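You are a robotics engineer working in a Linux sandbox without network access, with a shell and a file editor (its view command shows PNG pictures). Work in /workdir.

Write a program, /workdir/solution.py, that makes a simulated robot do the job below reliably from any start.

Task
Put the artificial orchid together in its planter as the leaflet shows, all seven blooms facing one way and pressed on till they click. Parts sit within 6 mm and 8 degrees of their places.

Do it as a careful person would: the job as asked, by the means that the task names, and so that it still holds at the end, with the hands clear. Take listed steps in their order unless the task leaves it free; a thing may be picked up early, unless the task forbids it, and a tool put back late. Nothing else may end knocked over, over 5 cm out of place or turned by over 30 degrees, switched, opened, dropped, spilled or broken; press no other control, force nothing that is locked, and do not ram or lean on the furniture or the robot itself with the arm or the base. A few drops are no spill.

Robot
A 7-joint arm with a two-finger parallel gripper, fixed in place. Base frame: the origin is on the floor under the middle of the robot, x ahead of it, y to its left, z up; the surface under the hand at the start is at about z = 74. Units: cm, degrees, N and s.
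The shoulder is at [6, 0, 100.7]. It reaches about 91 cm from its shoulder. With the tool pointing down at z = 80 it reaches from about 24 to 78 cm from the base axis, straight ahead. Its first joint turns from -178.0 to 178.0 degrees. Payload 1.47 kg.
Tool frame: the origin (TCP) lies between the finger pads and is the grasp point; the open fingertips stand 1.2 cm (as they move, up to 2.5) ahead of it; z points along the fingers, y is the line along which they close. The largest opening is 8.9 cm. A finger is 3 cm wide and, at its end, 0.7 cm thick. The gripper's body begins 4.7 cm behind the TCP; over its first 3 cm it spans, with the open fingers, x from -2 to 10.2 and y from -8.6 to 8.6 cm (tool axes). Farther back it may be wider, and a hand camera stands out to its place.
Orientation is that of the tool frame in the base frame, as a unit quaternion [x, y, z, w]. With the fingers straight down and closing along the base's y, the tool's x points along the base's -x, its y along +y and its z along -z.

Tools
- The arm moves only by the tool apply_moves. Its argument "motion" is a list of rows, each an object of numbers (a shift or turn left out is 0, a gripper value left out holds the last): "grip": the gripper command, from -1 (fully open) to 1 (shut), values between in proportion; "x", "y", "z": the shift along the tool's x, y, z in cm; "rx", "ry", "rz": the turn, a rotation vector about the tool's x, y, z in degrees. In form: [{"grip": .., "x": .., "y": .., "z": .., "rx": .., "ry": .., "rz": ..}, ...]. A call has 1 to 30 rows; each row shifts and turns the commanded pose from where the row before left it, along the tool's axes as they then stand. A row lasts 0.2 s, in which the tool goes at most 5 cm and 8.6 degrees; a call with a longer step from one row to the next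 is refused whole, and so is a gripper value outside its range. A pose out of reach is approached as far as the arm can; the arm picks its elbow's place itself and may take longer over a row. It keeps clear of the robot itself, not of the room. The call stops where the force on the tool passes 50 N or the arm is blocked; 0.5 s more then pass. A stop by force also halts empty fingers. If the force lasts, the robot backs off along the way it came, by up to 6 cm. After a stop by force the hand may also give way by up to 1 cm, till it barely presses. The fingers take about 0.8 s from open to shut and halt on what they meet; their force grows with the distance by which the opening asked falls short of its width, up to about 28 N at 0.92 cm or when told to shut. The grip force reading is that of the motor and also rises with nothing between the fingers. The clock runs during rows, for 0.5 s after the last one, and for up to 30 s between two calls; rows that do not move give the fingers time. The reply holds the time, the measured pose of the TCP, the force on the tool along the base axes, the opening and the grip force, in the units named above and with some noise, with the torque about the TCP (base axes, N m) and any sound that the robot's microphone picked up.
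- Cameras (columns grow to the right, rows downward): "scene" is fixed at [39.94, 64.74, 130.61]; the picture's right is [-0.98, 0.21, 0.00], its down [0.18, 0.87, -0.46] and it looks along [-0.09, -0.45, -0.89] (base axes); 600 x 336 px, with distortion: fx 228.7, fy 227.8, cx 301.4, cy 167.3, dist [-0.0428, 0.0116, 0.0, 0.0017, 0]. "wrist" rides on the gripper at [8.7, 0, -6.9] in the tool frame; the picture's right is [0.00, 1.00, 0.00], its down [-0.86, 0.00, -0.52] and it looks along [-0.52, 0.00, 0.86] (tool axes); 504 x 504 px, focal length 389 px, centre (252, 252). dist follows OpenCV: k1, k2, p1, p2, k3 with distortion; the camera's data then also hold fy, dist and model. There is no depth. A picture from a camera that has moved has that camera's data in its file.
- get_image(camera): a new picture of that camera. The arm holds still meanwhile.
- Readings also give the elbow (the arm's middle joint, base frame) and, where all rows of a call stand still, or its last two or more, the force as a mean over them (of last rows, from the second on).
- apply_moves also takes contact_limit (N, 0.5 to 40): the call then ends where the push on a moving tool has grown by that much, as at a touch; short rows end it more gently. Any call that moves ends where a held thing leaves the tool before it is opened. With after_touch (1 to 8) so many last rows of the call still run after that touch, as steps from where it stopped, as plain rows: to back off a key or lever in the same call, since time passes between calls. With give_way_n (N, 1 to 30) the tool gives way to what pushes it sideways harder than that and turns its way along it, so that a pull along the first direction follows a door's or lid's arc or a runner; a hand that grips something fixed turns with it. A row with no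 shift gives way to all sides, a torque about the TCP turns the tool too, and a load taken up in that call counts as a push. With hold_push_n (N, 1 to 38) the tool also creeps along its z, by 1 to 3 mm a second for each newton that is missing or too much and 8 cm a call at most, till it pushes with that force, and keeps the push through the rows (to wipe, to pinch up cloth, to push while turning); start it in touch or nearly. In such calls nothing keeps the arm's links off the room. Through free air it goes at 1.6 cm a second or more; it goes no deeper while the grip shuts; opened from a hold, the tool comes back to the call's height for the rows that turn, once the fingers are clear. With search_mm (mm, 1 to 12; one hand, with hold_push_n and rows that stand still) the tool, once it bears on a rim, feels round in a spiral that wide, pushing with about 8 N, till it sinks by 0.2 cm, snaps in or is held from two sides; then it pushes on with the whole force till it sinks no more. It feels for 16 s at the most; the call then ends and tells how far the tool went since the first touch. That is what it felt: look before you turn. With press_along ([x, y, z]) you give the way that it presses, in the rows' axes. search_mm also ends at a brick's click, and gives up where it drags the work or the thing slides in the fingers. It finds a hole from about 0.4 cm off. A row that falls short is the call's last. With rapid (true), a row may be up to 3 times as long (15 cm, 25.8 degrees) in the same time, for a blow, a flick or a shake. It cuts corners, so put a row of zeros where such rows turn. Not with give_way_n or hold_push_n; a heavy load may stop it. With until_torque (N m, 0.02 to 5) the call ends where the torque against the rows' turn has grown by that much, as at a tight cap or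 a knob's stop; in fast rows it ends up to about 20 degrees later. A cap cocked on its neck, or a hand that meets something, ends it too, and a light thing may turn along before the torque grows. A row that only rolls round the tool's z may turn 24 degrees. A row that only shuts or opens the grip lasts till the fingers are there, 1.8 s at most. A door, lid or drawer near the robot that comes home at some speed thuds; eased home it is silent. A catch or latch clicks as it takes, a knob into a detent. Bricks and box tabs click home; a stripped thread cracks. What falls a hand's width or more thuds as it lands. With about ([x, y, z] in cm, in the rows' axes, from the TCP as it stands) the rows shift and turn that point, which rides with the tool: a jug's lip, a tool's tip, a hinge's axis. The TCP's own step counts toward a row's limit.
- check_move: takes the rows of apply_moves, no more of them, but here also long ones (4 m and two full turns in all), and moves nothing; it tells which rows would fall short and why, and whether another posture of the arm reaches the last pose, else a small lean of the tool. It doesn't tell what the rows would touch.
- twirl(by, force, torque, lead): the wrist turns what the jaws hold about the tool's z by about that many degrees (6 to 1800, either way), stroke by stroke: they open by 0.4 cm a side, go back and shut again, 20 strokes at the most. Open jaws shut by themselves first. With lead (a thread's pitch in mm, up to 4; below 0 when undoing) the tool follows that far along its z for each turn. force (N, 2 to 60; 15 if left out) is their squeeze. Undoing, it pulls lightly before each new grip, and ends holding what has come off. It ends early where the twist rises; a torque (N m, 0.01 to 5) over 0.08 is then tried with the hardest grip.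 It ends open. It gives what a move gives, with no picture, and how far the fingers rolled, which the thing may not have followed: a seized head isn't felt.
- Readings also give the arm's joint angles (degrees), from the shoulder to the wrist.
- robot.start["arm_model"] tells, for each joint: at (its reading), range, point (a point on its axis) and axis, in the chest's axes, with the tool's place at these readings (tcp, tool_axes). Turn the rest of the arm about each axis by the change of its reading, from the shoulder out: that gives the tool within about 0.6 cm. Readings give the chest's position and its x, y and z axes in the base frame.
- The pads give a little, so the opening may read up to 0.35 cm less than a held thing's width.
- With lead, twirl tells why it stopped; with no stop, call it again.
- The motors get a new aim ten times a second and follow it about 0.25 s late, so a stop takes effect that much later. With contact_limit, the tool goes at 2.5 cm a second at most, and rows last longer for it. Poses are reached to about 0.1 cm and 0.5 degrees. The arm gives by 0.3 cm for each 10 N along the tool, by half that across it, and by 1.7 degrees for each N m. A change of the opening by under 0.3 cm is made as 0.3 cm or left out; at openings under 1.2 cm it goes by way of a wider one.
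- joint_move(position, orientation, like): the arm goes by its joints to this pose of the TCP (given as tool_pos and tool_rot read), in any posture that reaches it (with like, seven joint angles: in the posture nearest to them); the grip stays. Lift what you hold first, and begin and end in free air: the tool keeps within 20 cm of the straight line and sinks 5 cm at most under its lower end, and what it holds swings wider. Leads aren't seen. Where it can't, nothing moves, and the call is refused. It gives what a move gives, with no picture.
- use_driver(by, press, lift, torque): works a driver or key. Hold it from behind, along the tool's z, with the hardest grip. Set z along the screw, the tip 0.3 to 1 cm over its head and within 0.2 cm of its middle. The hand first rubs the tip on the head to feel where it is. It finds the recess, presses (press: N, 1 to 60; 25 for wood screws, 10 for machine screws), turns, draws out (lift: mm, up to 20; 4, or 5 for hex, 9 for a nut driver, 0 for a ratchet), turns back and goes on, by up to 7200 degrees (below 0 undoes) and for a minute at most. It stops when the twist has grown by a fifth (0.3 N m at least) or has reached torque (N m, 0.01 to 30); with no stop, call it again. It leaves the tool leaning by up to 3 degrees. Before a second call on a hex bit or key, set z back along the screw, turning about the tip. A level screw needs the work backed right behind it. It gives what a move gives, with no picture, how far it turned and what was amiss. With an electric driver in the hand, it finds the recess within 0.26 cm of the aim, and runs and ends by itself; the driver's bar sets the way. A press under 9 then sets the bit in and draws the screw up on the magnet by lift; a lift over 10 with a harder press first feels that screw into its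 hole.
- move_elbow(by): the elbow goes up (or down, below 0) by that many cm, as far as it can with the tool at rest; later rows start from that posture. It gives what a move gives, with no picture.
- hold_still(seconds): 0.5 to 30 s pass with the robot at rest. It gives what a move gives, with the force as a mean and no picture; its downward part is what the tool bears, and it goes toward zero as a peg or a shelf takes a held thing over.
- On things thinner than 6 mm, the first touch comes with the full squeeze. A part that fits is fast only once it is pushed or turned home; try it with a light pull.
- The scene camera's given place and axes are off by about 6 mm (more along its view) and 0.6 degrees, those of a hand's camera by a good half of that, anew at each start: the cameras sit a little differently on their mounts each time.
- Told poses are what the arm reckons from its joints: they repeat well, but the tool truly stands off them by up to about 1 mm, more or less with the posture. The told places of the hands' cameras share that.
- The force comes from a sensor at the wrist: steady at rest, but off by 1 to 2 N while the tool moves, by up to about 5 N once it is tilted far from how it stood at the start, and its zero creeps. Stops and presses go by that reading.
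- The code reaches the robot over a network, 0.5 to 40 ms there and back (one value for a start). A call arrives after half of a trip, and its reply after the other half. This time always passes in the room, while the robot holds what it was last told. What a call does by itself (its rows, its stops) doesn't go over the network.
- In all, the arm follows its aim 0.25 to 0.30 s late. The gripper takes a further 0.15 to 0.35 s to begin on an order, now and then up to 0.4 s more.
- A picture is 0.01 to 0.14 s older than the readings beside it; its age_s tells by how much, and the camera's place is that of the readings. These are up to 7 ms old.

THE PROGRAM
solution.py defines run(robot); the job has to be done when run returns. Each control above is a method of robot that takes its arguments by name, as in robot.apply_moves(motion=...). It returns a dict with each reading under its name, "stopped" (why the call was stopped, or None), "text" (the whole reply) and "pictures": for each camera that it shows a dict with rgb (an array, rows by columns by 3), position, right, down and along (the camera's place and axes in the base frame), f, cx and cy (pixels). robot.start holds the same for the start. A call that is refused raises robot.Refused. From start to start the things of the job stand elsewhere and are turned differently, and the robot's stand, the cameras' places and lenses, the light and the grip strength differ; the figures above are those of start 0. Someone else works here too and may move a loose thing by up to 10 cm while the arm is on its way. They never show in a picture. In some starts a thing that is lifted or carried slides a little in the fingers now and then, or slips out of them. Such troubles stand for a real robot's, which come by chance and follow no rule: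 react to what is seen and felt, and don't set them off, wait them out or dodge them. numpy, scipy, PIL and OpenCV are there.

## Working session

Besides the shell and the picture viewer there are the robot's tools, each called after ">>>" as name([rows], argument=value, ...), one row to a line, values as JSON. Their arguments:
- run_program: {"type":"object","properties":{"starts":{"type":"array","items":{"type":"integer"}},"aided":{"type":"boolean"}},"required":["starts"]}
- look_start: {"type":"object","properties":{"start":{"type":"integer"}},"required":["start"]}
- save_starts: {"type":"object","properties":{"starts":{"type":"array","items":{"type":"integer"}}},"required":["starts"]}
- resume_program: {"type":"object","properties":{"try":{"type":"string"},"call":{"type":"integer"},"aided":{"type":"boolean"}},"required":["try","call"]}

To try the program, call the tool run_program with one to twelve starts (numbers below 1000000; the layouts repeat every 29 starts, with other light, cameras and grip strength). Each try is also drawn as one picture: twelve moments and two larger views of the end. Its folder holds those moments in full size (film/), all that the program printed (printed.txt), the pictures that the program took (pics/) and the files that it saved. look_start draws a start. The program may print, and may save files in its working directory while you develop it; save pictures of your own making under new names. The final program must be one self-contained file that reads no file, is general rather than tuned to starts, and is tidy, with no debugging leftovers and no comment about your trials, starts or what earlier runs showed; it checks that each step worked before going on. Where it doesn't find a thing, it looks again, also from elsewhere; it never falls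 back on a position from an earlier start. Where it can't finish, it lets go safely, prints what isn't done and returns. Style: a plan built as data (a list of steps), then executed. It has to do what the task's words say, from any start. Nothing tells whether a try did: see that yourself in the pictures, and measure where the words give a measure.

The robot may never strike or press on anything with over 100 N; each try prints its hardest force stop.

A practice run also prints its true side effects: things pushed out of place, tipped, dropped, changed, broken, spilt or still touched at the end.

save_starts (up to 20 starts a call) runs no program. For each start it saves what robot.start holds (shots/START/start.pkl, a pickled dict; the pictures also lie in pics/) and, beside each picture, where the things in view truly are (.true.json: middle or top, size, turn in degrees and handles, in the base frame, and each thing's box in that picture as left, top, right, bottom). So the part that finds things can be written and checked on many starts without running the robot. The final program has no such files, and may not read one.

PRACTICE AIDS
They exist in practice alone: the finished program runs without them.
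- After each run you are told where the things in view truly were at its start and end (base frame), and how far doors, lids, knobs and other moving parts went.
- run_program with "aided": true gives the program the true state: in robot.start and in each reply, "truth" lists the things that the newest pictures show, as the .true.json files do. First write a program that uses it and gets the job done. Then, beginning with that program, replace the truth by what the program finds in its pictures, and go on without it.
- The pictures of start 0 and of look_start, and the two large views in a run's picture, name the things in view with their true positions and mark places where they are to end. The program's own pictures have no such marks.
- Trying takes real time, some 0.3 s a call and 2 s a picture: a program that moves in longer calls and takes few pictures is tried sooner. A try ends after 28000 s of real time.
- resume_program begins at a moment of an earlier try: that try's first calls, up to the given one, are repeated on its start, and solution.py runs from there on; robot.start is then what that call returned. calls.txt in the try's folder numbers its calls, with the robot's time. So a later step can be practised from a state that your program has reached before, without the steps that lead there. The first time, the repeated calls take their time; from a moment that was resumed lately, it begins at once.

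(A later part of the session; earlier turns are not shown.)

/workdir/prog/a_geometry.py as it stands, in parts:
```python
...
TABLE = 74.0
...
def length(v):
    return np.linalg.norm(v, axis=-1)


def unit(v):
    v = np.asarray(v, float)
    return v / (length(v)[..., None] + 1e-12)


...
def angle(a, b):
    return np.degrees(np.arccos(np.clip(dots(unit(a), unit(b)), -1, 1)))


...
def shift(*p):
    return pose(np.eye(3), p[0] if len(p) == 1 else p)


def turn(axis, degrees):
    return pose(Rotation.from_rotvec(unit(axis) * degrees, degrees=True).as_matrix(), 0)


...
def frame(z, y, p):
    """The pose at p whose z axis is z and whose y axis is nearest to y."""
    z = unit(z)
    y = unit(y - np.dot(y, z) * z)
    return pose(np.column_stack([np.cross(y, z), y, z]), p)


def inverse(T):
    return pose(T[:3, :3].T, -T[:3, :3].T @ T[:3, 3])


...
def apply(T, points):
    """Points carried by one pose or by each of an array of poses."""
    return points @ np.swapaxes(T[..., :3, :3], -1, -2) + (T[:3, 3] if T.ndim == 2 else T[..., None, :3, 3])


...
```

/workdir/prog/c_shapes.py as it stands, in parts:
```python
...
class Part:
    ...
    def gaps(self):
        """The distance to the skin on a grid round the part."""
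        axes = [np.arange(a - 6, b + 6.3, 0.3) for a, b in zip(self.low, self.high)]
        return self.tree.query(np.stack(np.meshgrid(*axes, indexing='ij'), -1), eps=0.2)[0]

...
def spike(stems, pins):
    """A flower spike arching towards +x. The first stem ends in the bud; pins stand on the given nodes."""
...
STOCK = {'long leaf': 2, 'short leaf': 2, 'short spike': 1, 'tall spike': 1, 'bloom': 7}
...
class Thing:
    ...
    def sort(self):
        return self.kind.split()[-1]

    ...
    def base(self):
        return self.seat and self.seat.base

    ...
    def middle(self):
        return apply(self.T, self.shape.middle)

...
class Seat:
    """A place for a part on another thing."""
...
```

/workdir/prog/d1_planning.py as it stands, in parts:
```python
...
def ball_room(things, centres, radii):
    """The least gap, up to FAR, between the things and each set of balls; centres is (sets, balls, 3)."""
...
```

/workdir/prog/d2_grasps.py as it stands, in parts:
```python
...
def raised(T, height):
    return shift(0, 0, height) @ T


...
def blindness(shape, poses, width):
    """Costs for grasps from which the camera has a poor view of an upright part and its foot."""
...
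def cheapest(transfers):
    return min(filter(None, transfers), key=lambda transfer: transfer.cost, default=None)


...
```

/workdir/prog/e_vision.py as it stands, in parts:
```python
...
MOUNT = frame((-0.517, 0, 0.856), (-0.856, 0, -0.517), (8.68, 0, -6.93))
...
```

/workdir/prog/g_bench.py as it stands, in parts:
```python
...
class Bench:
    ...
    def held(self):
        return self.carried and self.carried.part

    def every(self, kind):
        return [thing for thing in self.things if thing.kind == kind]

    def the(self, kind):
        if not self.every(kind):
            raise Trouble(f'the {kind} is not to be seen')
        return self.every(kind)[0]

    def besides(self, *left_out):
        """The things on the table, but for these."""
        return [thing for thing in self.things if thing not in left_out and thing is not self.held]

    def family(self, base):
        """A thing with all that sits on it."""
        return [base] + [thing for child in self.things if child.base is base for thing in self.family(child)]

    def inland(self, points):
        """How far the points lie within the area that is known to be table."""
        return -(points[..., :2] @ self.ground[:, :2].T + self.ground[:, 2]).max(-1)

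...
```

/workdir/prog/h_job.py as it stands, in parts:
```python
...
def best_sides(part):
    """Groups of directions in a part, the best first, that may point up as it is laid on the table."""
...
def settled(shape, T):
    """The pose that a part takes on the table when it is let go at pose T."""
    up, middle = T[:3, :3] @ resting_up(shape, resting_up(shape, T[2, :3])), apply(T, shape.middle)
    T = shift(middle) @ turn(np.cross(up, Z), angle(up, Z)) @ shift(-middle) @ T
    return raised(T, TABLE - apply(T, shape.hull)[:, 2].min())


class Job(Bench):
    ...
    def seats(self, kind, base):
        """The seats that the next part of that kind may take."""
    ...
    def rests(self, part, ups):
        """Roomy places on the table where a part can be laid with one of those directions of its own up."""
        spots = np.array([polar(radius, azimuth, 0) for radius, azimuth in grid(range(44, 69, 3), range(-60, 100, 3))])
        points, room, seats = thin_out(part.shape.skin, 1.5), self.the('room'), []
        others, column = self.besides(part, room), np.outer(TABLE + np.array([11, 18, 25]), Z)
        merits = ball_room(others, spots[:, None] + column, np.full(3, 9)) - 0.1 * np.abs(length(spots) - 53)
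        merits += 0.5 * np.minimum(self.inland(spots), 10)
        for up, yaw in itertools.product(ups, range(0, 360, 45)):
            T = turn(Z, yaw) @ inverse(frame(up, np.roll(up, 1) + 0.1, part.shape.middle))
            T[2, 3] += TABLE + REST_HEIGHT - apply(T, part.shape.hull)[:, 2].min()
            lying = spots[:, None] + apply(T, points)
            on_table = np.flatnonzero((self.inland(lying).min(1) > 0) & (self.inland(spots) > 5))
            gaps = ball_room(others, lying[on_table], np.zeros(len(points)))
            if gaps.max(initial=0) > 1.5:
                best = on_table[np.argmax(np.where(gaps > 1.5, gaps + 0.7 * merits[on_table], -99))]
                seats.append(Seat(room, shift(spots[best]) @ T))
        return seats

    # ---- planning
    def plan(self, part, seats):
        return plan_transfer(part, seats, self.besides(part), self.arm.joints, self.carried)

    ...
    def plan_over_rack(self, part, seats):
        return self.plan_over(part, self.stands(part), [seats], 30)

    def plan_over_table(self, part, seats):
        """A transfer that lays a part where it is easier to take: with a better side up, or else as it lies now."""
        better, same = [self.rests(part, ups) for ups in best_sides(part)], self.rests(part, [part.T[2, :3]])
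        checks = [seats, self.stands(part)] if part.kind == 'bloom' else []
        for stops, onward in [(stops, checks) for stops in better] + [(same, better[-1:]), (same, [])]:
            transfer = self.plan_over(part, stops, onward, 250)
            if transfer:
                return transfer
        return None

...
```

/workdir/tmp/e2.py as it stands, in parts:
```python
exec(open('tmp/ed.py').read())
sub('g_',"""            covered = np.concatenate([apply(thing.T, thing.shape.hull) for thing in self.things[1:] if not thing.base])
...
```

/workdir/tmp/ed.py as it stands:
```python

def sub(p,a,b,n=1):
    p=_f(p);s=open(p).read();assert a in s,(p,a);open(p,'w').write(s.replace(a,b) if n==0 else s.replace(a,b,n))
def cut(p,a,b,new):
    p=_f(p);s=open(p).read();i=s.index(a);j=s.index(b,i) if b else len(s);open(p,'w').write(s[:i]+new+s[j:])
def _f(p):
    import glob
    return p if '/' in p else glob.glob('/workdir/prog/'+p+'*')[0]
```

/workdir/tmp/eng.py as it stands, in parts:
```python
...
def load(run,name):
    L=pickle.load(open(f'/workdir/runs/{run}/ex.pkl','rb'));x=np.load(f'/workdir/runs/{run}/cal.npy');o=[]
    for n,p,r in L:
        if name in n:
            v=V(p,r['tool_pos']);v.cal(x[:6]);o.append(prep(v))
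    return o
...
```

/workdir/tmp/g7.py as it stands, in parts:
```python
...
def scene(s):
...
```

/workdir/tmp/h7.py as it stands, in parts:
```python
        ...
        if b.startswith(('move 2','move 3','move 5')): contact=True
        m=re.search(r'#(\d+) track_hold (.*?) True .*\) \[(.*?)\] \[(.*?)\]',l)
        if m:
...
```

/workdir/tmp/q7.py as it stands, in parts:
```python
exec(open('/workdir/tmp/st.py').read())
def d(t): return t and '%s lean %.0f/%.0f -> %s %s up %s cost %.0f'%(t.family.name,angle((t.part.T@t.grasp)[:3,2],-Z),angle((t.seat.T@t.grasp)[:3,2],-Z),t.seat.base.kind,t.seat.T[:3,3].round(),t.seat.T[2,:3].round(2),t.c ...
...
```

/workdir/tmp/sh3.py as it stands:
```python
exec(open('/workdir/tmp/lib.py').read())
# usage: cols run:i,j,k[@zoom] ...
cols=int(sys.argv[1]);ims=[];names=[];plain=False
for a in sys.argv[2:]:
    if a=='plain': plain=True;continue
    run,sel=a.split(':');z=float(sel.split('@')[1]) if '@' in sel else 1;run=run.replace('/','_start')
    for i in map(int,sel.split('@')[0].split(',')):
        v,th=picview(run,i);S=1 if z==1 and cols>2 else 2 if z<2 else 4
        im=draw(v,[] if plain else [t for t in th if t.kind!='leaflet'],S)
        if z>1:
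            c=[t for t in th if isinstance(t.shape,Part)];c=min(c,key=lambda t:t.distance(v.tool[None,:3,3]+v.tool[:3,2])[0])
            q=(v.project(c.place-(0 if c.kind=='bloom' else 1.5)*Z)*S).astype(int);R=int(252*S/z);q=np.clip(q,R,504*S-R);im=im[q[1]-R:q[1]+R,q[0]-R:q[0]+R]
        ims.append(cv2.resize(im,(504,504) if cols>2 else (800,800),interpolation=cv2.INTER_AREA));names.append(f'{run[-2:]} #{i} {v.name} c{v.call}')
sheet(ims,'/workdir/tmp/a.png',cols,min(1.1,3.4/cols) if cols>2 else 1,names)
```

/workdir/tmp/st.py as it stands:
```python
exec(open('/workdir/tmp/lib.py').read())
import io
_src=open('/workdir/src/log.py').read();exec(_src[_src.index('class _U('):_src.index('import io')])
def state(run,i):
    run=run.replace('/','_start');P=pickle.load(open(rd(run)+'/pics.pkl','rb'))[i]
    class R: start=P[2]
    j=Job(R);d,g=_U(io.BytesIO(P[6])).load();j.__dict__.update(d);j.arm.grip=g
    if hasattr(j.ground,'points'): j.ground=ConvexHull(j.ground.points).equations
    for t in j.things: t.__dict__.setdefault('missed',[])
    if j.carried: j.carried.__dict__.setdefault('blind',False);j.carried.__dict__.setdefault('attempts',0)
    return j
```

```bash
cd /workdir && cat > tmp/e3.py <<'E'
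exec(open('tmp/ed.py').read())
sub('h_',"""            if gaps.max(initial=0) > 1.5:
                best = on_table[np.argmax(np.where(gaps > 1.5, gaps + 0.7 * merits[on_table], -99))]
                seats.append(Seat(room, shift(spots[best]) @ T))
""","""            free = spots[on_table[np.argsort(-gaps - 0.7 * merits[on_table])][np.sort(-gaps) < -1.5]]
""")
cut('h_',"            free = spots[on_table[np.argsort","        return seats\n","""            order = np.argsort(-gaps - 0.7 * merits[on_table])
            free = spots[on_table[order[gaps[order] > 1.5]]]
            for _ in range(3):
                seats += [Seat(room, shift(spot) @ T) for spot in free[:1]]
                free = free[length(free - free[:1]) > 8]
""")
sub('h_',"""        better, same = [self.rests(part, ups) for ups in best_sides(part)], self.rests(part, [part.T[2, :3]])
""","""        better = [self.rests(part, ups) for ups in best_sides(part)]
        same = [rest for rest in self.rests(part, [part.T[2, :3]]) if length((rest.T[:3, 3] - part.place)[:2]) > 6]
""")
E
python tmp/e3.py; cat > tmp/q8.py <<'E'
exec(open('/workdir/tmp/g7.py').read().split("if __name__")[0])
def d(t): return '%s%.0f/%.0f>%s(%.1f)c%.0f'%(t.family.name[0],angle((t.part.T@t.grasp)[:3,2],-Z),angle((t.seat.T@t.grasp)[:3,2],-Z),t.seat.base.kind[:5],t.seat.T[2,0],t.cost)
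for s in map(int,sys.argv[1:]):
    j=scene(s);moss=j.the('moss');rng=np.random.default_rng(s)
    m,g,th=pickle.load(open(f'/workdir/tmp/new{s}.pkl','rb'));T0=[Thing(k,T) for k,T in th]
    j.ground=ConvexHull(np.concatenate([t.middle[None] if t.kind in STOCK else apply(t.T,t.shape.hull) for t in T0 if t.sort not in('spike','bloom')])[:,:2]).equations
    for kind in ('long leaf','short leaf','short spike'):
        for p in j.every(kind): p.seat=j.seats(kind,moss)[0];p.T=p.seat.T
    b=j.every('bloom')[0];b.seat=None;b.examined=True
    j.things=[t for t in j.things if t.kind!='bloom' or t is b or rng.random()<.5]
    while True:
        a=rng.random();spot=a*j.the('bloom rack').place+(1-a)*moss.place+rng.normal(0,5,3);spot[2]=78
        up=unit([.83,.56*rng.choice([-1,1]),-.04])
        T=shift(spot)@turn(Z,rng.uniform(0,360))@inverse(frame(up,np.roll(up,1)+.1,b.shape.middle));T=raised(T,TABLE-apply(T,b.shape.hull)[:,2].min())
        if j.inland(spot)>0 and ball_room(j.besides(b,j.the('room')),apply(T,b.shape.hull)[None],np.zeros(len(b.shape.hull)))[0]>.3: break
    b.T=T;out=[];t0=time.time()
    S=j.seats('bloom',j.the('short spike'))
    for k in range(5):
        t=cheapest([j.plan(b,S),j.plan_over_rack(b,S)]) or j.plan_over_table(b,S)
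        out.append(d(t) if t else 'NONE')
        if not t or t.seat.base.kind!='room': break
        b.T=settled(b.shape,t.seat.T)
        if b.T[2,0]>0:
            w=b.T[:3,:3]@unit([.83,.56*np.sign(b.T[2,1]),-.04]);b.T=shift(b.middle)@turn(np.cross(w,Z),angle(w,Z))@shift(-b.middle)@b.T;b.T=raised(b.T,TABLE-apply(b.T,b.shape.hull)[:,2].min())
    print(s,spot[:2].round(),*out,'%.0fs'%(time.time()-t0),flush=True)
E
export OMP_NUM_THREADS=1; (timeout 560 python tmp/q8.py $(seq 29 2 57) > tmp/o1.txt 2>&1 &); timeout 560 python tmp/q8.py $(seq 30 2 57) > tmp/o2.txt 2>&1; sleep 5; cat tmp/o1.txt tmp/o2.txt
```

```text
29 [45. 28.] p9/9>room(0.8)c780 p11/11>room(0.8)c581 p71/45>room(-0.9)c824 c38/60>bloom(0.0)c197 31s
31 [39. 29.] p56/40>room(-0.6)c553 c38/60>bloom(0.0)c241 8s
33 [34. 44.] NONE 2s
35 [40. -1.] NONE 3s
37 [62. 21.] p5/5>room(0.8)c664 p31/72>room(-0.6)c963 c8/90>short(-0.0)c435 17s
39 [54. 41.] NONE 2s
41 [ 43. -32.] p19/19>room(0.8)c582 p71/45>room(-0.9)c754 c23/75>bloom(0.0)c238 18s
43 [43. 37.] NONE 3s
45 [40. -8.] p49/49>room(0.8)c752 p41/55>room(-0.6)c621 c38/60>bloom(0.0)c239 18s
47 [64. 17.] p9/9>room(0.8)c591 p56/40>room(-0.6)c571 c38/60>bloom(0.0)c255 19s
49 [59. 27.] p11/11>room(0.8)c674 p26/26>room(0.8)c806 p15/15>room(0.8)c776 p11/11>room(0.8)c806 p15/15>room(0.8)c776 60s
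51 [46. 35.] p71/45>room(-0.9)c852 c8/0>room(-1.0)c494 c8/0>room(-1.0)c491 c8/0>room(-1.0)c491 c8/0>room(-1.0)c491 35s
53 [ 50. -13.] p26/70>room(-0.6)c860 c23/75>bloom(0.0)c368 7s
30 [53. 37.] NONE 3s
32 [43. 35.] NONE 2s
34 [ 52. -19.] p19/19>room(0.8)c576 p56/40>room(-0.6)c541 c38/60>bloom(0.0)c187 15s
36 [48. 31.] p5/5>room(0.8)c579 p41/55>room(-0.6)c572 c38/60>bloom(-0.0)c222 14s
38 [38. 20.] p19/19>room(0.8)c606 p41/55>room(-0.6)c613 c38/60>bloom(0.0)c243 15s
40 [53. 51.] NONE 2s
42 [ 52. -15.] p41/55>room(-0.6)c559 c23/75>bloom(0.0)c259 8s
44 [ 40. -12.] p41/55>room(-0.6)c783 c38/60>bloom(0.0)c319 10s
46 [ 49. -27.] p9/9>room(0.8)c596 p56/40>room(-0.6)c625 c38/60>bloom(0.0)c228 18s
48 [50. 20.] p34/34>room(0.8)c770 p5/5>room(0.8)c691 p5/5>room(0.8)c758 p5/5>room(0.8)c691 p5/5>room(0.8)c758 111s
50 [28. 33.] p28/72>room(-0.6)c645 c38/60>bloom(0.0)c184 8s
52 [31. 40.] NONE 3s
54 [38. -9.] p56/40>room(-0.6)c669 c23/75>bloom(0.0)c235 8s
56 [57. 14.] p41/55>room(-0.6)c712 c38/60>bloom(0.0)c204 16s
```

```bash
cd /workdir && sed -i 's/grid(range(44, 69, 3), range(-60, 100, 3))/grid(range(38, 69, 3), range(-60, 100, 3))/' prog/h_job.py; python tmp/sum.py 048 | grep -E "==|spike (bend|stem)" | cut -c1-250
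```

```text
== 048_start114
741 short spike stem0 46/45>moss c245: w0.61 t-1.94 S(0.07 0.50 0°)
996 tall spike stem0 45/45>moss c227: w0.61 t-0.05 S(0.03 -0.05 0°)
== 048_start89
534 short spike stem0 28/30>moss c117: w0.6 t-2.61 f22s(-0.01 none) S(0.15 0.16 2°)
807 tall spike stem0 61/60>moss c214: w0.6 t-2.66 f9s(-2.38) S(0.30 0.17 1°)
== 048_start90
488 short spike stem0 59/60>moss c180: w0.59 t-2.44 f6s(-2.22) S(0.12 0.10 0°)
739 tall spike stem0 61/60>moss c232: w0.59 t-2.24 f8s(-2.41) S(0.14 -0.25 1°)
== 048_start91
510 short spike bend0 28/30>moss c110: w0.6 t-2.21 f8s(-2.39) S(0.09 -0.22 0°)
766 tall spike bend0 2/0>moss c26: w0.83 t-0.08 S(0.04 -0.02 0°)
== 048_start92
== 048_start93
525 short spike bend0 43/45>moss c71: w0.6 t-1.22 S(0.11 -0.08 1°)
757 tall spike bend0 2/0>moss c9: w0.6 t-0.13 S(0.03 0.03 0°)
== 048_start94
552 short spike stem0 59/60>moss c144: w0.61 t-2.58 f8s(-2.37) S(0.20 0.11 1°)
793 tall spike bend0 13/15>moss c28: w0.61 t-2.57 f8s(-2.39) S(0.05 0.05 0°)
== 048_start95
527 short spike stem0 28/30>moss c249: w0.59 t-2.63 f17s(0.0 none) t-2.62 f13s(-2.38) S(0.39 0.16 1°)
800 tall spike bend0 28/30>moss c101: w0.59 t-2.43 f8s(-2.39) S(0.43 -0.07 1°)
== 048_start96
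461 short spike stem0 28/30>moss c131: w0.61 t-2.52 f6s(-2.23) S(0.21 0.17 1°)
643 tall spike stem0 45/45>moss c198: w0.61 t-0.32 S(0.03 0.23 0°)
== 048_start97
627 short spike stem0 28/30>moss c174: w0.6 R R R R t-2.35 f24s(0.03 none) S(0.14 0.17 2°)
873 tall spike bend0 43/45>moss c135: w0.6 R R t-2.47 f9s(-2.4) S(0.25 -0.05 1°)
== 048_start98
460 short spike stem0 29/30>leaf rack c232: w0.6 t-0.17 S(0.01 0.07 0°)
522 short spike bend0 2/0>moss c11: w0.6 t-2.49 f17s(0.0 none) t-2.34 f17s(0.0 none) t-2.45 f17s(0.0 none) t-2.4 f17s(0.0 none) !the short spike does not go into its place@684
926 tall spike bend0 13/15>moss c29: w0.6 t-0.27 S(0.04 0.17 1°)
== 048_start99
452 short spike stem0 30/30>moss c188: w0.6 t-2.37 f22s(0.01 none) S(0.16 0.12 2°)
650 tall spike bend0 13/15>moss c17: w0.65 t-1.72 t-1.69 t-2.27 f17s(0.0 none) !the tall spike met something on its way@767
```

```bash
cd /workdir && for s in 98 99; do echo == $s; awk '/pick <.* spike/{p=1} /release seat:moss/{if(p)print; p=0} p' runs/048_start$s/log.txt | grep -v -E 'plan|choose|track (planter|.*rack|leaflet)|fit_parts|make_room' | cut -c1-150 | head -75; done
```

```text
== 98
 459.9   pick <short spike[76.2,13.6,77.0] stem0 lean 29/30 seat:leaf rack[-3.7,-2.0,0.0]-0 cost 232>
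 481.9     #68 track short spike True (0.97, 140) [-0.05  0.02  0.02] [ 0.2 -0.4  0.1] err [-0.  -0.1  0.2]
 485.1      move 4 left [0.05 0.01 0.15] F [ 0.  -0.1 -0.6] w 1.72 
 485.1      shut w 0.6 F [1.2, -0.2, 0.2]
 489.2     #69 track_hold short spike True ((0.64, 100), (0.97, 102), 73) [-0.   -0.01  0.04] [ 0.5 -0.6 -0.3] err [ 0.1 -0.1  0.2]
 489.2   place seat:leaf rack[-3.7,-2.0,0.0]-0
 505.4     #70 track_hold short spike True ((0.96, 101), (0.96, 100), 3) [ 0. -0. -0.] [ 0.  0. -0.] err [0.  0.  0.2]
 508.6     #71 track_hold short spike True ((0.96, 101), (0.96, 101), 3) [ 0. -0. -0.] [ 0.  0. -0.] err [0.  0.  0.2]
 512.6     #72 track_hold short spike True ((0.95, 101), (0.97, 99), 73) [ 0. -0. -0.] [ 0.  0. -0.] err [ 0.1 -0.   0.2]
 517.4      move 2 left [-0.01  0.04 -0.17] F [-0.4 -0.4  0.4] w 0.6 STOP
 518.4      #73 track_hold short spike True ((0.97, 100), (0.96, 99), 3) [ 0. -0. -0.] [ 0.  0. -0.] err [0.1 0.  0.2]
 518.4    push_home seat:leaf rack[-3.7,-2.0,0.0]-0 2.27 -> True 
 518.4    release seat:leaf rack[-3.7,-2.0,0.0]-0
 518.4       SEATED short spike stem leaf rack [-0.   -0.01  0.07  0.09 -0.08  0.11]
 522.4      #74 track short spike True (0.99, 141) [0.05 0.08 0.03] [-0.1  1.8  0. ] err [0.1 0.  0.2]
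 522.4   pick <short spike[19.6,50.9,77.1] bend0 lean 2/0 seat:moss[-3.0,0.0,0.0]180 cost 11>
 529.8     #75 track short spike True (1.0, 151) [ 0.01 -0.01 -0.04] [-0.1  0.3 -0.1] err [0.1 0.1 0.1]
 533.0      move 4 left [0.08 0.01 0.01] F [-0.4  0.2  0.1] w 2.2 
 533.0      shut w 0.6 F [-0.1, -0.1, -0.1]
 537.3     #76 track_hold short spike True ((0.82, 146), (1.0, 144), 3) [0.08 0.05 0.03] [-0.1 -0.2 -0.3] err [0.2 0.1 0.2]
 537.3   place seat:moss[-3.0,0.0,0.0]180
 545.9     #77 track_hold short spike True ((0.86, 140), (0.88, 143), 69) [ 0.  0. -0.] [-0.  0.  0.] err [ 0.2 -0.1  0.2]
 545.9     #77 track moss True (1.0, 33) [-0.01  0.07 -0.02] [0. 0. 0.] err [0.  0.1 0. ]
 551.0     #78 track_hold short spike True ((0.85, 140), (0.85, 143), 69) [ 0.  0. -0.] [-0.  0.  0.] err [ 0.1 -0.1  0.2]
 551.0     #78 track moss True (1.0, 66) [0. 0. 0.] [ 0.  0. -0.] err [0.  0.1 0. ]
 556.8     #79 track_hold short spike True ((0.83, 140), (0.86, 144), 69) [ 0.04 -0.14 -0.  ] [-0.4 -0.3  0. ] err [ 0.2 -0.2  0.2]
 556.8     #79 track moss True (1.0, 97) [ 0.  0. -0.] [-0. -0.  0.] err [0.  0.1 0. ]
 560.5      move 2 left [ 0.03 -0.06 -2.49] F [-0.2  0.3  0.4] w 0.6 STOP
 577.7      feel 17s ['[-0.22, -0.17, 0.0]']
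 582.4     #80 track_hold short spike True ((0.78, 145), (0.89, 148), 69) [ 0.25 -0.41 -0.08] [-0.8 -1.6 -0.2] err [ 0.4 -0.4  0.4]
 582.4     #80 track moss True (1.0, 34) [-0.01  0.01  0.  ] [ 0.  0. -0.] err [0.  0.1 0. ]
 587.6     #81 track_hold short spike True ((0.74, 149), (0.78, 144), 69) [ 0.15 -0.01 -0.05] [ 0.4 -0.6 -0. ] err [ 0.4 -0.4  0.5]
 587.6     #81 track moss True (1.0, 73) [-0.   -0.   -0.01] [-0. -0.  0.] err [0.  0.1 0. ]
 591.4      move 2 left [-0.05  0.02 -2.34] F [-0.2  0.3  0.6] w 0.6 STOP
 608.5      feel 17s ['[-0.38, 0.52, 0.0]']
 613.3     #82 track_hold short spike True ((0.82, 144), (0.83, 151), 69) [-0.22  0.04  0.08] [-0.4  0.9  0.2] err [ 0.3 -0.4  0.4]
 613.3     #82 track moss True (1.0, 35) [0.   0.01 0.  ] [ 0.   0.  -0.1] err [0.  0.1 0. ]
 618.8     #83 track_hold short spike True ((0.88, 149), (0.85, 145), 69) [-0.  0.  0.] [ 0. -0. -0.] err [ 0.3 -0.4  0.4]
 618.8     #83 track moss True (0.99, 74) [-0.01 -0.01 -0.01] [-0. -0.  0.] err [0.  0.1 0. ]
 622.4      move 2 left [-0.04 -0.03 -2.45] F [0.  0.2 0.6] w 0.6 STOP
 639.6      feel 17s ['[-0.37, 0.48, 0.0]']
 644.3     #84 track_hold short spike True ((0.79, 149), (0.65, 127), 69) [ 0.  0. -0.] [-0.  0.  0.] err [ 0.3 -0.5  0.4]
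 644.3     #84 track moss True (1.0, 38) [ 0.   -0.01  0.01] [ 0.  0. -0.] err [0.  0.1 0. ]
 649.4     #85 track_hold short spike True ((0.78, 149), (0.87, 151), 69) [-0.07  0.14 -0.  ] [0.3 0.5 0.2] err [ 0.3 -0.4  0.3]
 649.4     #85 track moss True (1.0, 77) [ 0.01 -0.   -0.01] [-0. -0.  0.] err [0.  0.1 0. ]
 653.0      move 2 left [-0.01 -0.01 -2.4 ] F [-0.1  0.1  0.4] w 0.6 STOP
 670.1      feel 17s ['[-0.38, 0.45, 0.0]']
 674.9     #86 track_hold short spike True ((0.75, 150), (0.72, 144), 69) [0. 0. 0.] [-0. -0.  0.] err [ 0.3 -0.4  0.4]
 674.9     #86 track moss True (1.0, 38) [0.   0.01 0.01] [ 0.  0. -0.] err [0.  0.1 0. ]
 680.4     #87 track_hold short spike True ((0.77, 151), (0.87, 151), 69) [-0.13  0.17  0.03] [0.3 0.8 0.2] err [ 0.2 -0.3  0.2]
 680.4     #87 track moss True (1.0, 76) [-0.01 -0.01 -0.01] [-0. -0.  0.] err [0.  0.1 0. ]
 684.0    TROUBLE the short spike does not go into its place
 684.0  survey
 713.8    #96 track moss True (1.0, 274) [ 0.03 -0.04  0.02] [ 0. -0.  0.] err [0.1 0.  0. ]
 713.8   place seat:moss[-3.0,0.0,0.0]180
 724.1     #97 track_hold short spike True ((0.85, 148), (0.9, 144), 69) [0.11 0.04 0.  ] [ 0.4 -0.2 -0.1] err [ 0.3 -0.3  0.3]
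 724.1     #97 track moss True (1.0, 41) [-0.06  0.07 -0.02] [-0.   0.   0.1] err [-0.   0.1  0. ]
 729.2     #98 track_hold short spike True ((0.83, 146), (0.85, 150), 69) [-0.04 -0.16  0.01] [-0.6 -0.2  0.1] err [ 0.3 -0.4  0.3]
 729.2     #98 track moss True (1.0, 77) [ 0.01  0.01 -0.  ] [-0.  0. -0.] err [0.  0.1 0. ]
 734.2     #99 track_hold short spike True ((0.79, 149), (0.86, 144), 69) [-0.    0.21 -0.01] [ 0.7  0.4 -0.1] err [ 0.2 -0.2  0.3]
 734.2     #99 track moss True (0.98, 111) [0. 0. 0.] [-0. -0.  0.] err [0.  0.1 0. ]
 737.6      move 2 left [ 0.01  0.05 -2.44] F [-0.1  0.3  0.4] w 0.6 STOP
 737.6      !! apply_moves call 489 stopped in row 3: it sank and bears again, or is held from two sides; the commanded pose is now the measured one [
 756.6      feel 19s ['[0.43, -0.44, -2.38]', 'it sank and bears again, or is held from']
 757.6      #100 track_hold short spike True ((0.69, 143), (0.86, 145), 69) [0.21 0.18 0.  ] [ 1.2 -0.2  0.2] err [ 0.3 -0.2  0.2]
 757.6    push_home seat:moss[-3.0,0.0,0.0]180 2.27 -> True 
 757.6    release seat:moss[-3.0,0.0,0.0]180
 763.0   pick <bloom[45.3,18.1,77.1] cap0 lean 2/2 seat:short spike[13.5,0.0,11.8]90 cost 52>
 771.0     #102 track bloom True (1.0, 96) [ 0.04  0.05 -0.03] [-0.1  1.3  0. ] err [-0.1 -0.2 -0.1]
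 773.5      move 4 left [ 0.   -0.09  0.08] F [-0.1  0.2 -0.2] w 2.68 
 773.5      shut w 1.44 F [-0.3, 0.4, -0.1]
 777.3     #103 track_hold bloom True ((0.51, 93), (0.98, 92), 29) [ 0.05 -0.01  0.05] [ 2.9 -1.1 -4.5] err [-0.1 -0.2  0. ]
 777.3   place seat:short spike[13.5,0.0,11.8]90
 789.1     #104 track_hold bloom True ((0.97, 92), (0.97, 92), 3) [ 0.  0. -0.] [-0. -0.  0.] err [0.2 0.1 0. ]
 789.1     #104 track short spike True (0.98, 197) [ 0.03 -0.01  0.  ] [-0.1 -0.1 -0. ] err [ 0.1 -0.   0.1]
== 99
 451.5   pick <short spike[53.3,-53.3,77.0] stem0 lean 30/30 seat:moss[3.0,0.0,0.0]0 cost 188>
 458.8     #59 track short spike True (0.98, 137) [-0.01  0.05  0.03] [ 0.2 -0.3  0.1] err [-0.1 -0.   0.2]
 462.0      move 4 left [-0.11 -0.05  0.05] F [-1.1 -0.4  0.7] w 1.73 
 462.0      shut w 0.6 F [-0.9, -1.2, 0.6]
 466.1     #60 track_hold short spike True ((0.76, 111), (0.96, 114), 73) [0.05 0.06 0.07] [ 0.2 -1.2 -0. ] err [ 0.1 -0.   0.2]
 466.1   place seat:moss[3.0,0.0,0.0]0
 473.8     #61 track_hold short spike True ((1.0, 115), (0.99, 112), 3) [ 0. -0.  0.] [-0. -0.  0.] err [-0.   0.1  0.2]
 473.8     #61 track moss True (0.92, 79) [-0.02  0.01 -0.  ] [-0.  -0.   0.1] err [-0.1 -0.   0. ]
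 477.0     #62 track_hold short spike True ((0.98, 115), (0.99, 112), 3) [-0.03 -0.01 -0.01] [-0.  -0.1 -0.1] err [-0.1  0.   0.2]
 477.0     #62 track moss True (0.93, 160) [-0.    0.    0.01] [ 0.  0. -0.] err [-0.1 -0.   0. ]
 481.1     #63 track_hold short spike True ((1.0, 111), (1.0, 114), 3) [-0.  0. -0.] [ 0.  0. -0.] err [-0.   0.   0.2]
 481.1     #63 track moss True (0.92, 235) [ 0.01 -0.    0.  ] [ 0. -0.  0.] err [-0. -0.  0.]
 483.2      move 2 left [-0.   -0.   -2.37] F [-0.5  0.2 -1.2] w 0.6 STOP
 505.7      feel 22s ['[0.04, 0.24, 0.01]']
 506.8      #64 track_hold short spike True ((0.29, 107), (1.0, 106), 73) [-0.11 -0.25  0.05] [ 2.1 -0.5  1.1] err [-0.1  0.   0.3]
 506.8    push_home seat:moss[3.0,0.0,0.0]0 2.27 -> True 
 506.8    release seat:moss[3.0,0.0,0.0]0
 512.8   pick <bloom[38.5,-42.7,77.1] cap0 lean 2/1 seat:short spike[13.5,0.0,11.8]90 cost 49>
 526.8     #66 track bloom True (0.99, 96) [ 0.04  0.02 -0.  ] [-0.1  1.8  0.4] err [-0.2  0.  -0.1]
 529.4      move 4 left [-0.02  0.02  0.03] F [-0.3  0.  -0.1] w 2.67 
 529.4      shut w 1.45 F [-0.4, -0.1, 0.0]
 533.1     #67 track_hold bloom True ((1.0, 89), (1.0, 89), 3) [0. 0. 0.] [-0. -0. -0.] err [-0.2 -0.  -0.1]
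 533.1   place seat:short spike[13.5,0.0,11.8]90
 539.5     #68 track_hold bloom True ((0.99, 89), (1.0, 88), 3) [0. 0. 0.] [-0. -0. -0.] err [-0.  -0.3  0. ]
 539.5     #68 track short spike True (0.98, 245) [ 0.03  0.02 -0.01] [-0.1  0.7  0. ] err [-0.  -0.   0.1]
 543.0     #69 track_hold bloom True ((0.97, 89), (1.0, 89), 3) [-0.03  0.01  0.06] [-1.3  0.4 -0.2] err [-0.1 -0.2  0. ]
 543.0     #69 track short spike True (0.94, 571) [ 0.01  0.01 -0.01] [ 0.   0.1 -0. ] err [-0.  -0.   0.1]
 547.2     #70 track_hold bloom True ((1.0, 89), (1.0, 89), 3) [0. 0. 0.] [ 0. -0.  0.] err [ 0.  -0.2 -0. ]
 547.2     #70 track short spike True (0.95, 738) [ 0.01 -0.   -0.  ] [ 0. -0.  0.] err [ 0.  -0.   0.1]
 550.2      move 2 left [ 0.05 -0.01 -0.23] F [-0.7 -0.1  0.5] w 1.45 STOP
 550.2    click_on seat:short spike[13.5,0.0,11.8]90 0
 551.3       move  left [ 0.06 -0.02 -0.13] F [-2.5  0.2  3.2] w 1.45 
 552.5       move  left [ 0.02 -0.03 -0.14] F [-4.5  0.4  5.6] w 1.45 
 553.6       move  left [ 0.03  0.05 -0.1 ] F [-6.2  0.6  8. ] w 1.45 
 554.8       move  left [ 0.05  0.07 -0.09] F [-8.4  0.6 10.8] w 1.45 
 556.0       move  left [ 0.03 -0.02 -0.15] F [-10.7   0.8  13.5] w 1.45 
 556.0       !! apply_moves call 375 None ['heard: snap'] F [-12.8, 1.2, 15.2] w 1.45
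 557.1       move  left [ 0.04  0.02 -0.08] F [-12.8   1.2  15.2] w 1.45 
 558.3       move  left [-0.19 -0.08  0.55] F [-2.6 -0.2  3.1] w 1.45 
 559.5       move  left [-0.03 -0.06  0.12] F [-1.8 -0.2  1.6] w 1.45 
 559.5    release seat:short spike[13.5,0.0,11.8]90
 559.5       SEATED bloom cap short spike [-0.06 -0.08 -0.08 -0.27 -0.37 -0.22]
 563.0      #71 track bloom True (0.98, 98) [0.07 0.   0.02] [-0.1  0.7 -0.6] err [-0.  -0.3 -0.1]
 563.0   pick <bloom[45.4,-39.3,77.1] cap0 lean 3/2 seat:short spike[3.0,0.0,13.5]90 cost 17>
 569.3     #72 track bloom True (0.98, 98) [0.06 0.03 0.02] [ 0.1  1.7 -0.1] err [-0.2 -0.  -0.1]
 571.9      move 4 left [-0.01 -0.1   0.05] F [-0.1 -0.3 -0.3] w 2.73 
 571.9      shut w 1.45 F [-0.1, -0.1, -0.2]
 575.7     #73 track_hold bloom True ((0.85, 92), (1.0, 89), 3) [-0.    0.    0.03] [ 0.5 -0.4 -2.8] err [-0.3  0.  -0. ]
 575.7   place seat:short spike[3.0,0.0,13.5]90
 581.5     #74 track_hold bloom True ((1.0, 89), (1.0, 89), 3) [-0. -0. -0.] [0. 0. 0.] err [-0.  -0.2  0. ]
 581.5     #74 track short spike True (0.97, 258) [ 0.06 -0.02  0.02] [-0.1 -0.1  0.1] err [-0.  -0.1  0.1]
 585.0     #75 track_hold bloom True ((1.0, 89), (1.0, 89), 3) [-0. -0. -0.] [ 0.  0. -0.] err [-0.  -0.3  0. ]
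 585.0     #75 track short spike True (0.96, 512) [ 0.  0. -0.] [0.1 0.  0. ] err [-0.  -0.1  0.1]
 589.2     #76 track_hold bloom True ((1.0, 89), (1.0, 90), 3) [-0. -0. -0.] [0. 0. 0.] err [-0.1 -0.2  0. ]
 589.2     #76 track short spike True (0.96, 729) [ 0.01  0.01 -0.01] [-0.   0.1 -0.1] err [-0.  -0.   0.1]
 592.0      move 2 left [-0.04 -0.07 -0.28] F [-0.4  0.  -0.1] w 1.45 STOP
 592.0    click_on seat:short spike[3.0,0.0,13.5]90 1
 593.2       move  left [-0.02  0.01 -0.18] F [-0.9  0.2  3.2] w 1.45 
 594.3       move  left [ 0.01 -0.01 -0.19] F [-1.6  0.2  6.9] w 1.45 
 595.5       move  left [-0.09  0.08 -0.21] F [-2.6  0.4 10.8] w 1.45 
 596.7       move  left [-0.05  0.03 -0.18] F [-3.1  0.4 13.8] w 1.45 
 597.8       move  left [ 0.01  0.   -0.19] F [-3.2  0.3 15.4] w 1.45 
 597.8       !! apply_moves call 413 None ['heard: snap'] F [-4.2, 0.3, 17.2] w 1.45
 599.0       move  left [ 0.    0.02 -0.07] F [-4.2  0.3 17.2] w 1.45 
 600.1       move  left [ 0.15 -0.11  0.97] F [-0.3 -0.3  2.5] w 1.45 
 601.3       move  left [-0.01  0.    0.09] F [ 0.1 -0.2 -0.8] w 1.45 
 601.3    release seat:short spike[3.0,0.0,13.5]90
 601.3       SEATED bloom cap short spike [-0.04  0.05  0.04  0.13 -0.08 -0.11]
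 605.0      #77 track bloom True (0.98, 95) [ 0.   -0.02  0.02] [ 0.2  0.7 -0.2] err [-0.  -0.3 -0. ]
 605.0   pick <bloom[38.5,-49.5,77.1] cap0 lean 2/2 seat:short spike[8.3,0.0,13.5]90 cost 27>
 611.4     #78 track bloom True (0.96, 99) [ 0.07  0.02 -0.  ] [0.2 1.9 0. ] err [-0.2 -0.1 -0.1]
 614.8      move 4 left [0.13 0.   0.01] F [-0.1  0.2 -0.3] w 2.75 
 614.8      shut w 1.45 F [-0.3, 0.3, -0.2]
 618.5     #79 track_hold bloom True ((0.67, 94), (1.0, 92), 3) [0.02 0.01 0.06] [-0.2 -0.5 -0. ] err [-0.2 -0.  -0. ]
 618.5   place seat:short spike[8.3,0.0,13.5]90
```

```bash
cd /workdir && python tmp/sh3.py 2 048/98:76,79,80,81
```

```text
(no output)
```

View /workdir/tmp/a.png

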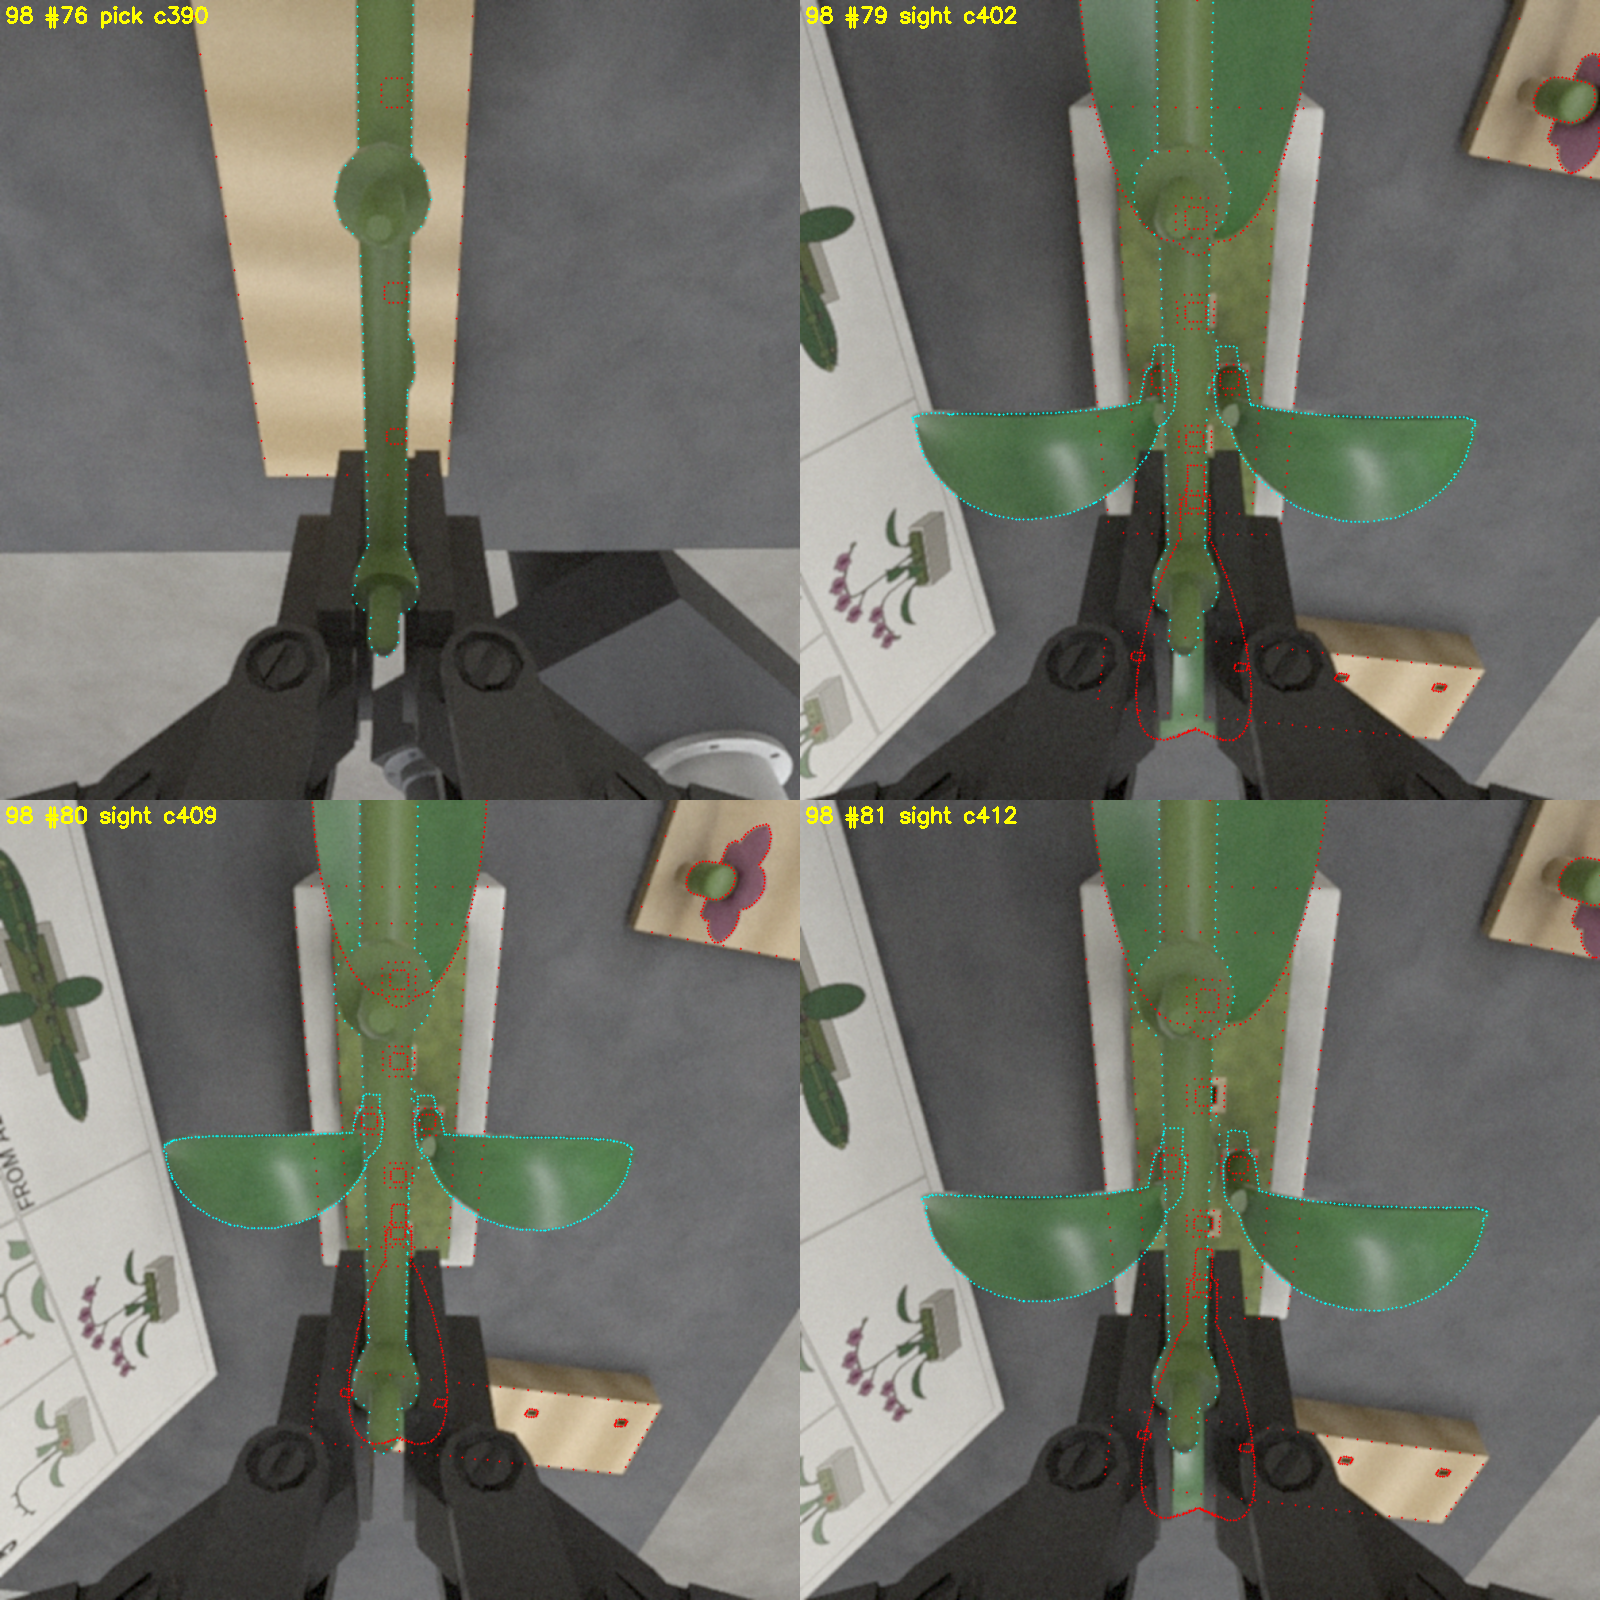

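```bash
cd /workdir && cat > tmp/q9.py <<'E'
exec(open('/workdir/tmp/st.py').read())
import collections
rows=[]
for d in sorted(glob.glob('/workdir/runs/0[34]*')):
    if not glob.glob(d+'/pics.pkl') or d.split('/')[-1]<'036' or d.split('/')[-1][:3] in('046','049'): continue
    L=open(d+'/log.txt').read().split('\n')
    P=None
    for i,l in enumerate(L):
        m=re.search(r'^ *\S+ +pick <(short|tall) spike.*\] (\w+?)0 lean (\d+)/(\d+) seat:moss',l)
        if not m: continue
        k=i+1;feels=[];pic=None;fail=0
        while k<len(L) and not re.search(r'release|pick <|END',L[k]):
            mm=re.search(r'#(\d+) track_hold',L[k])
            if mm and pic is None: pic=int(mm[1])
            if ' feel ' in L[k]: feels.append(re.findall(r'\[(-?\d.*?)\]',L[k])[0] if '[\'[' in L[k] else '?')
            fail+='TROUBLE' in L[k];k+=1
        if pic is None: continue
        try: j=state(d.split('/')[-1].replace('_start','/'),pic)
        except Exception as e: continue
        if not j.carried: continue
        G=j.carried.planned;eye=(G@MOUNT)[:3,3]
        rows.append((m[1],m[2],int(m[4]),tuple(eye.round().astype(int).tolist()),round(G[2,3],1),d[-10:].replace('_start','/'),feels,fail,round(blindness(j.held.shape,G[None],.56)[0])))
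for r in sorted(rows,key=lambda r:r[:4]): print(*r)
E
python tmp/q9.py
```

```text
Traceback (most recent call last):
  File "/workdir/tmp/q9.py", line 21, in <module>
    G=j.carried.planned;eye=(G@MOUNT)[:3,3]
      ^^^^^^^^^^^^^^^^^
AttributeError: 'Transfer' object has no attribute 'planned'
```

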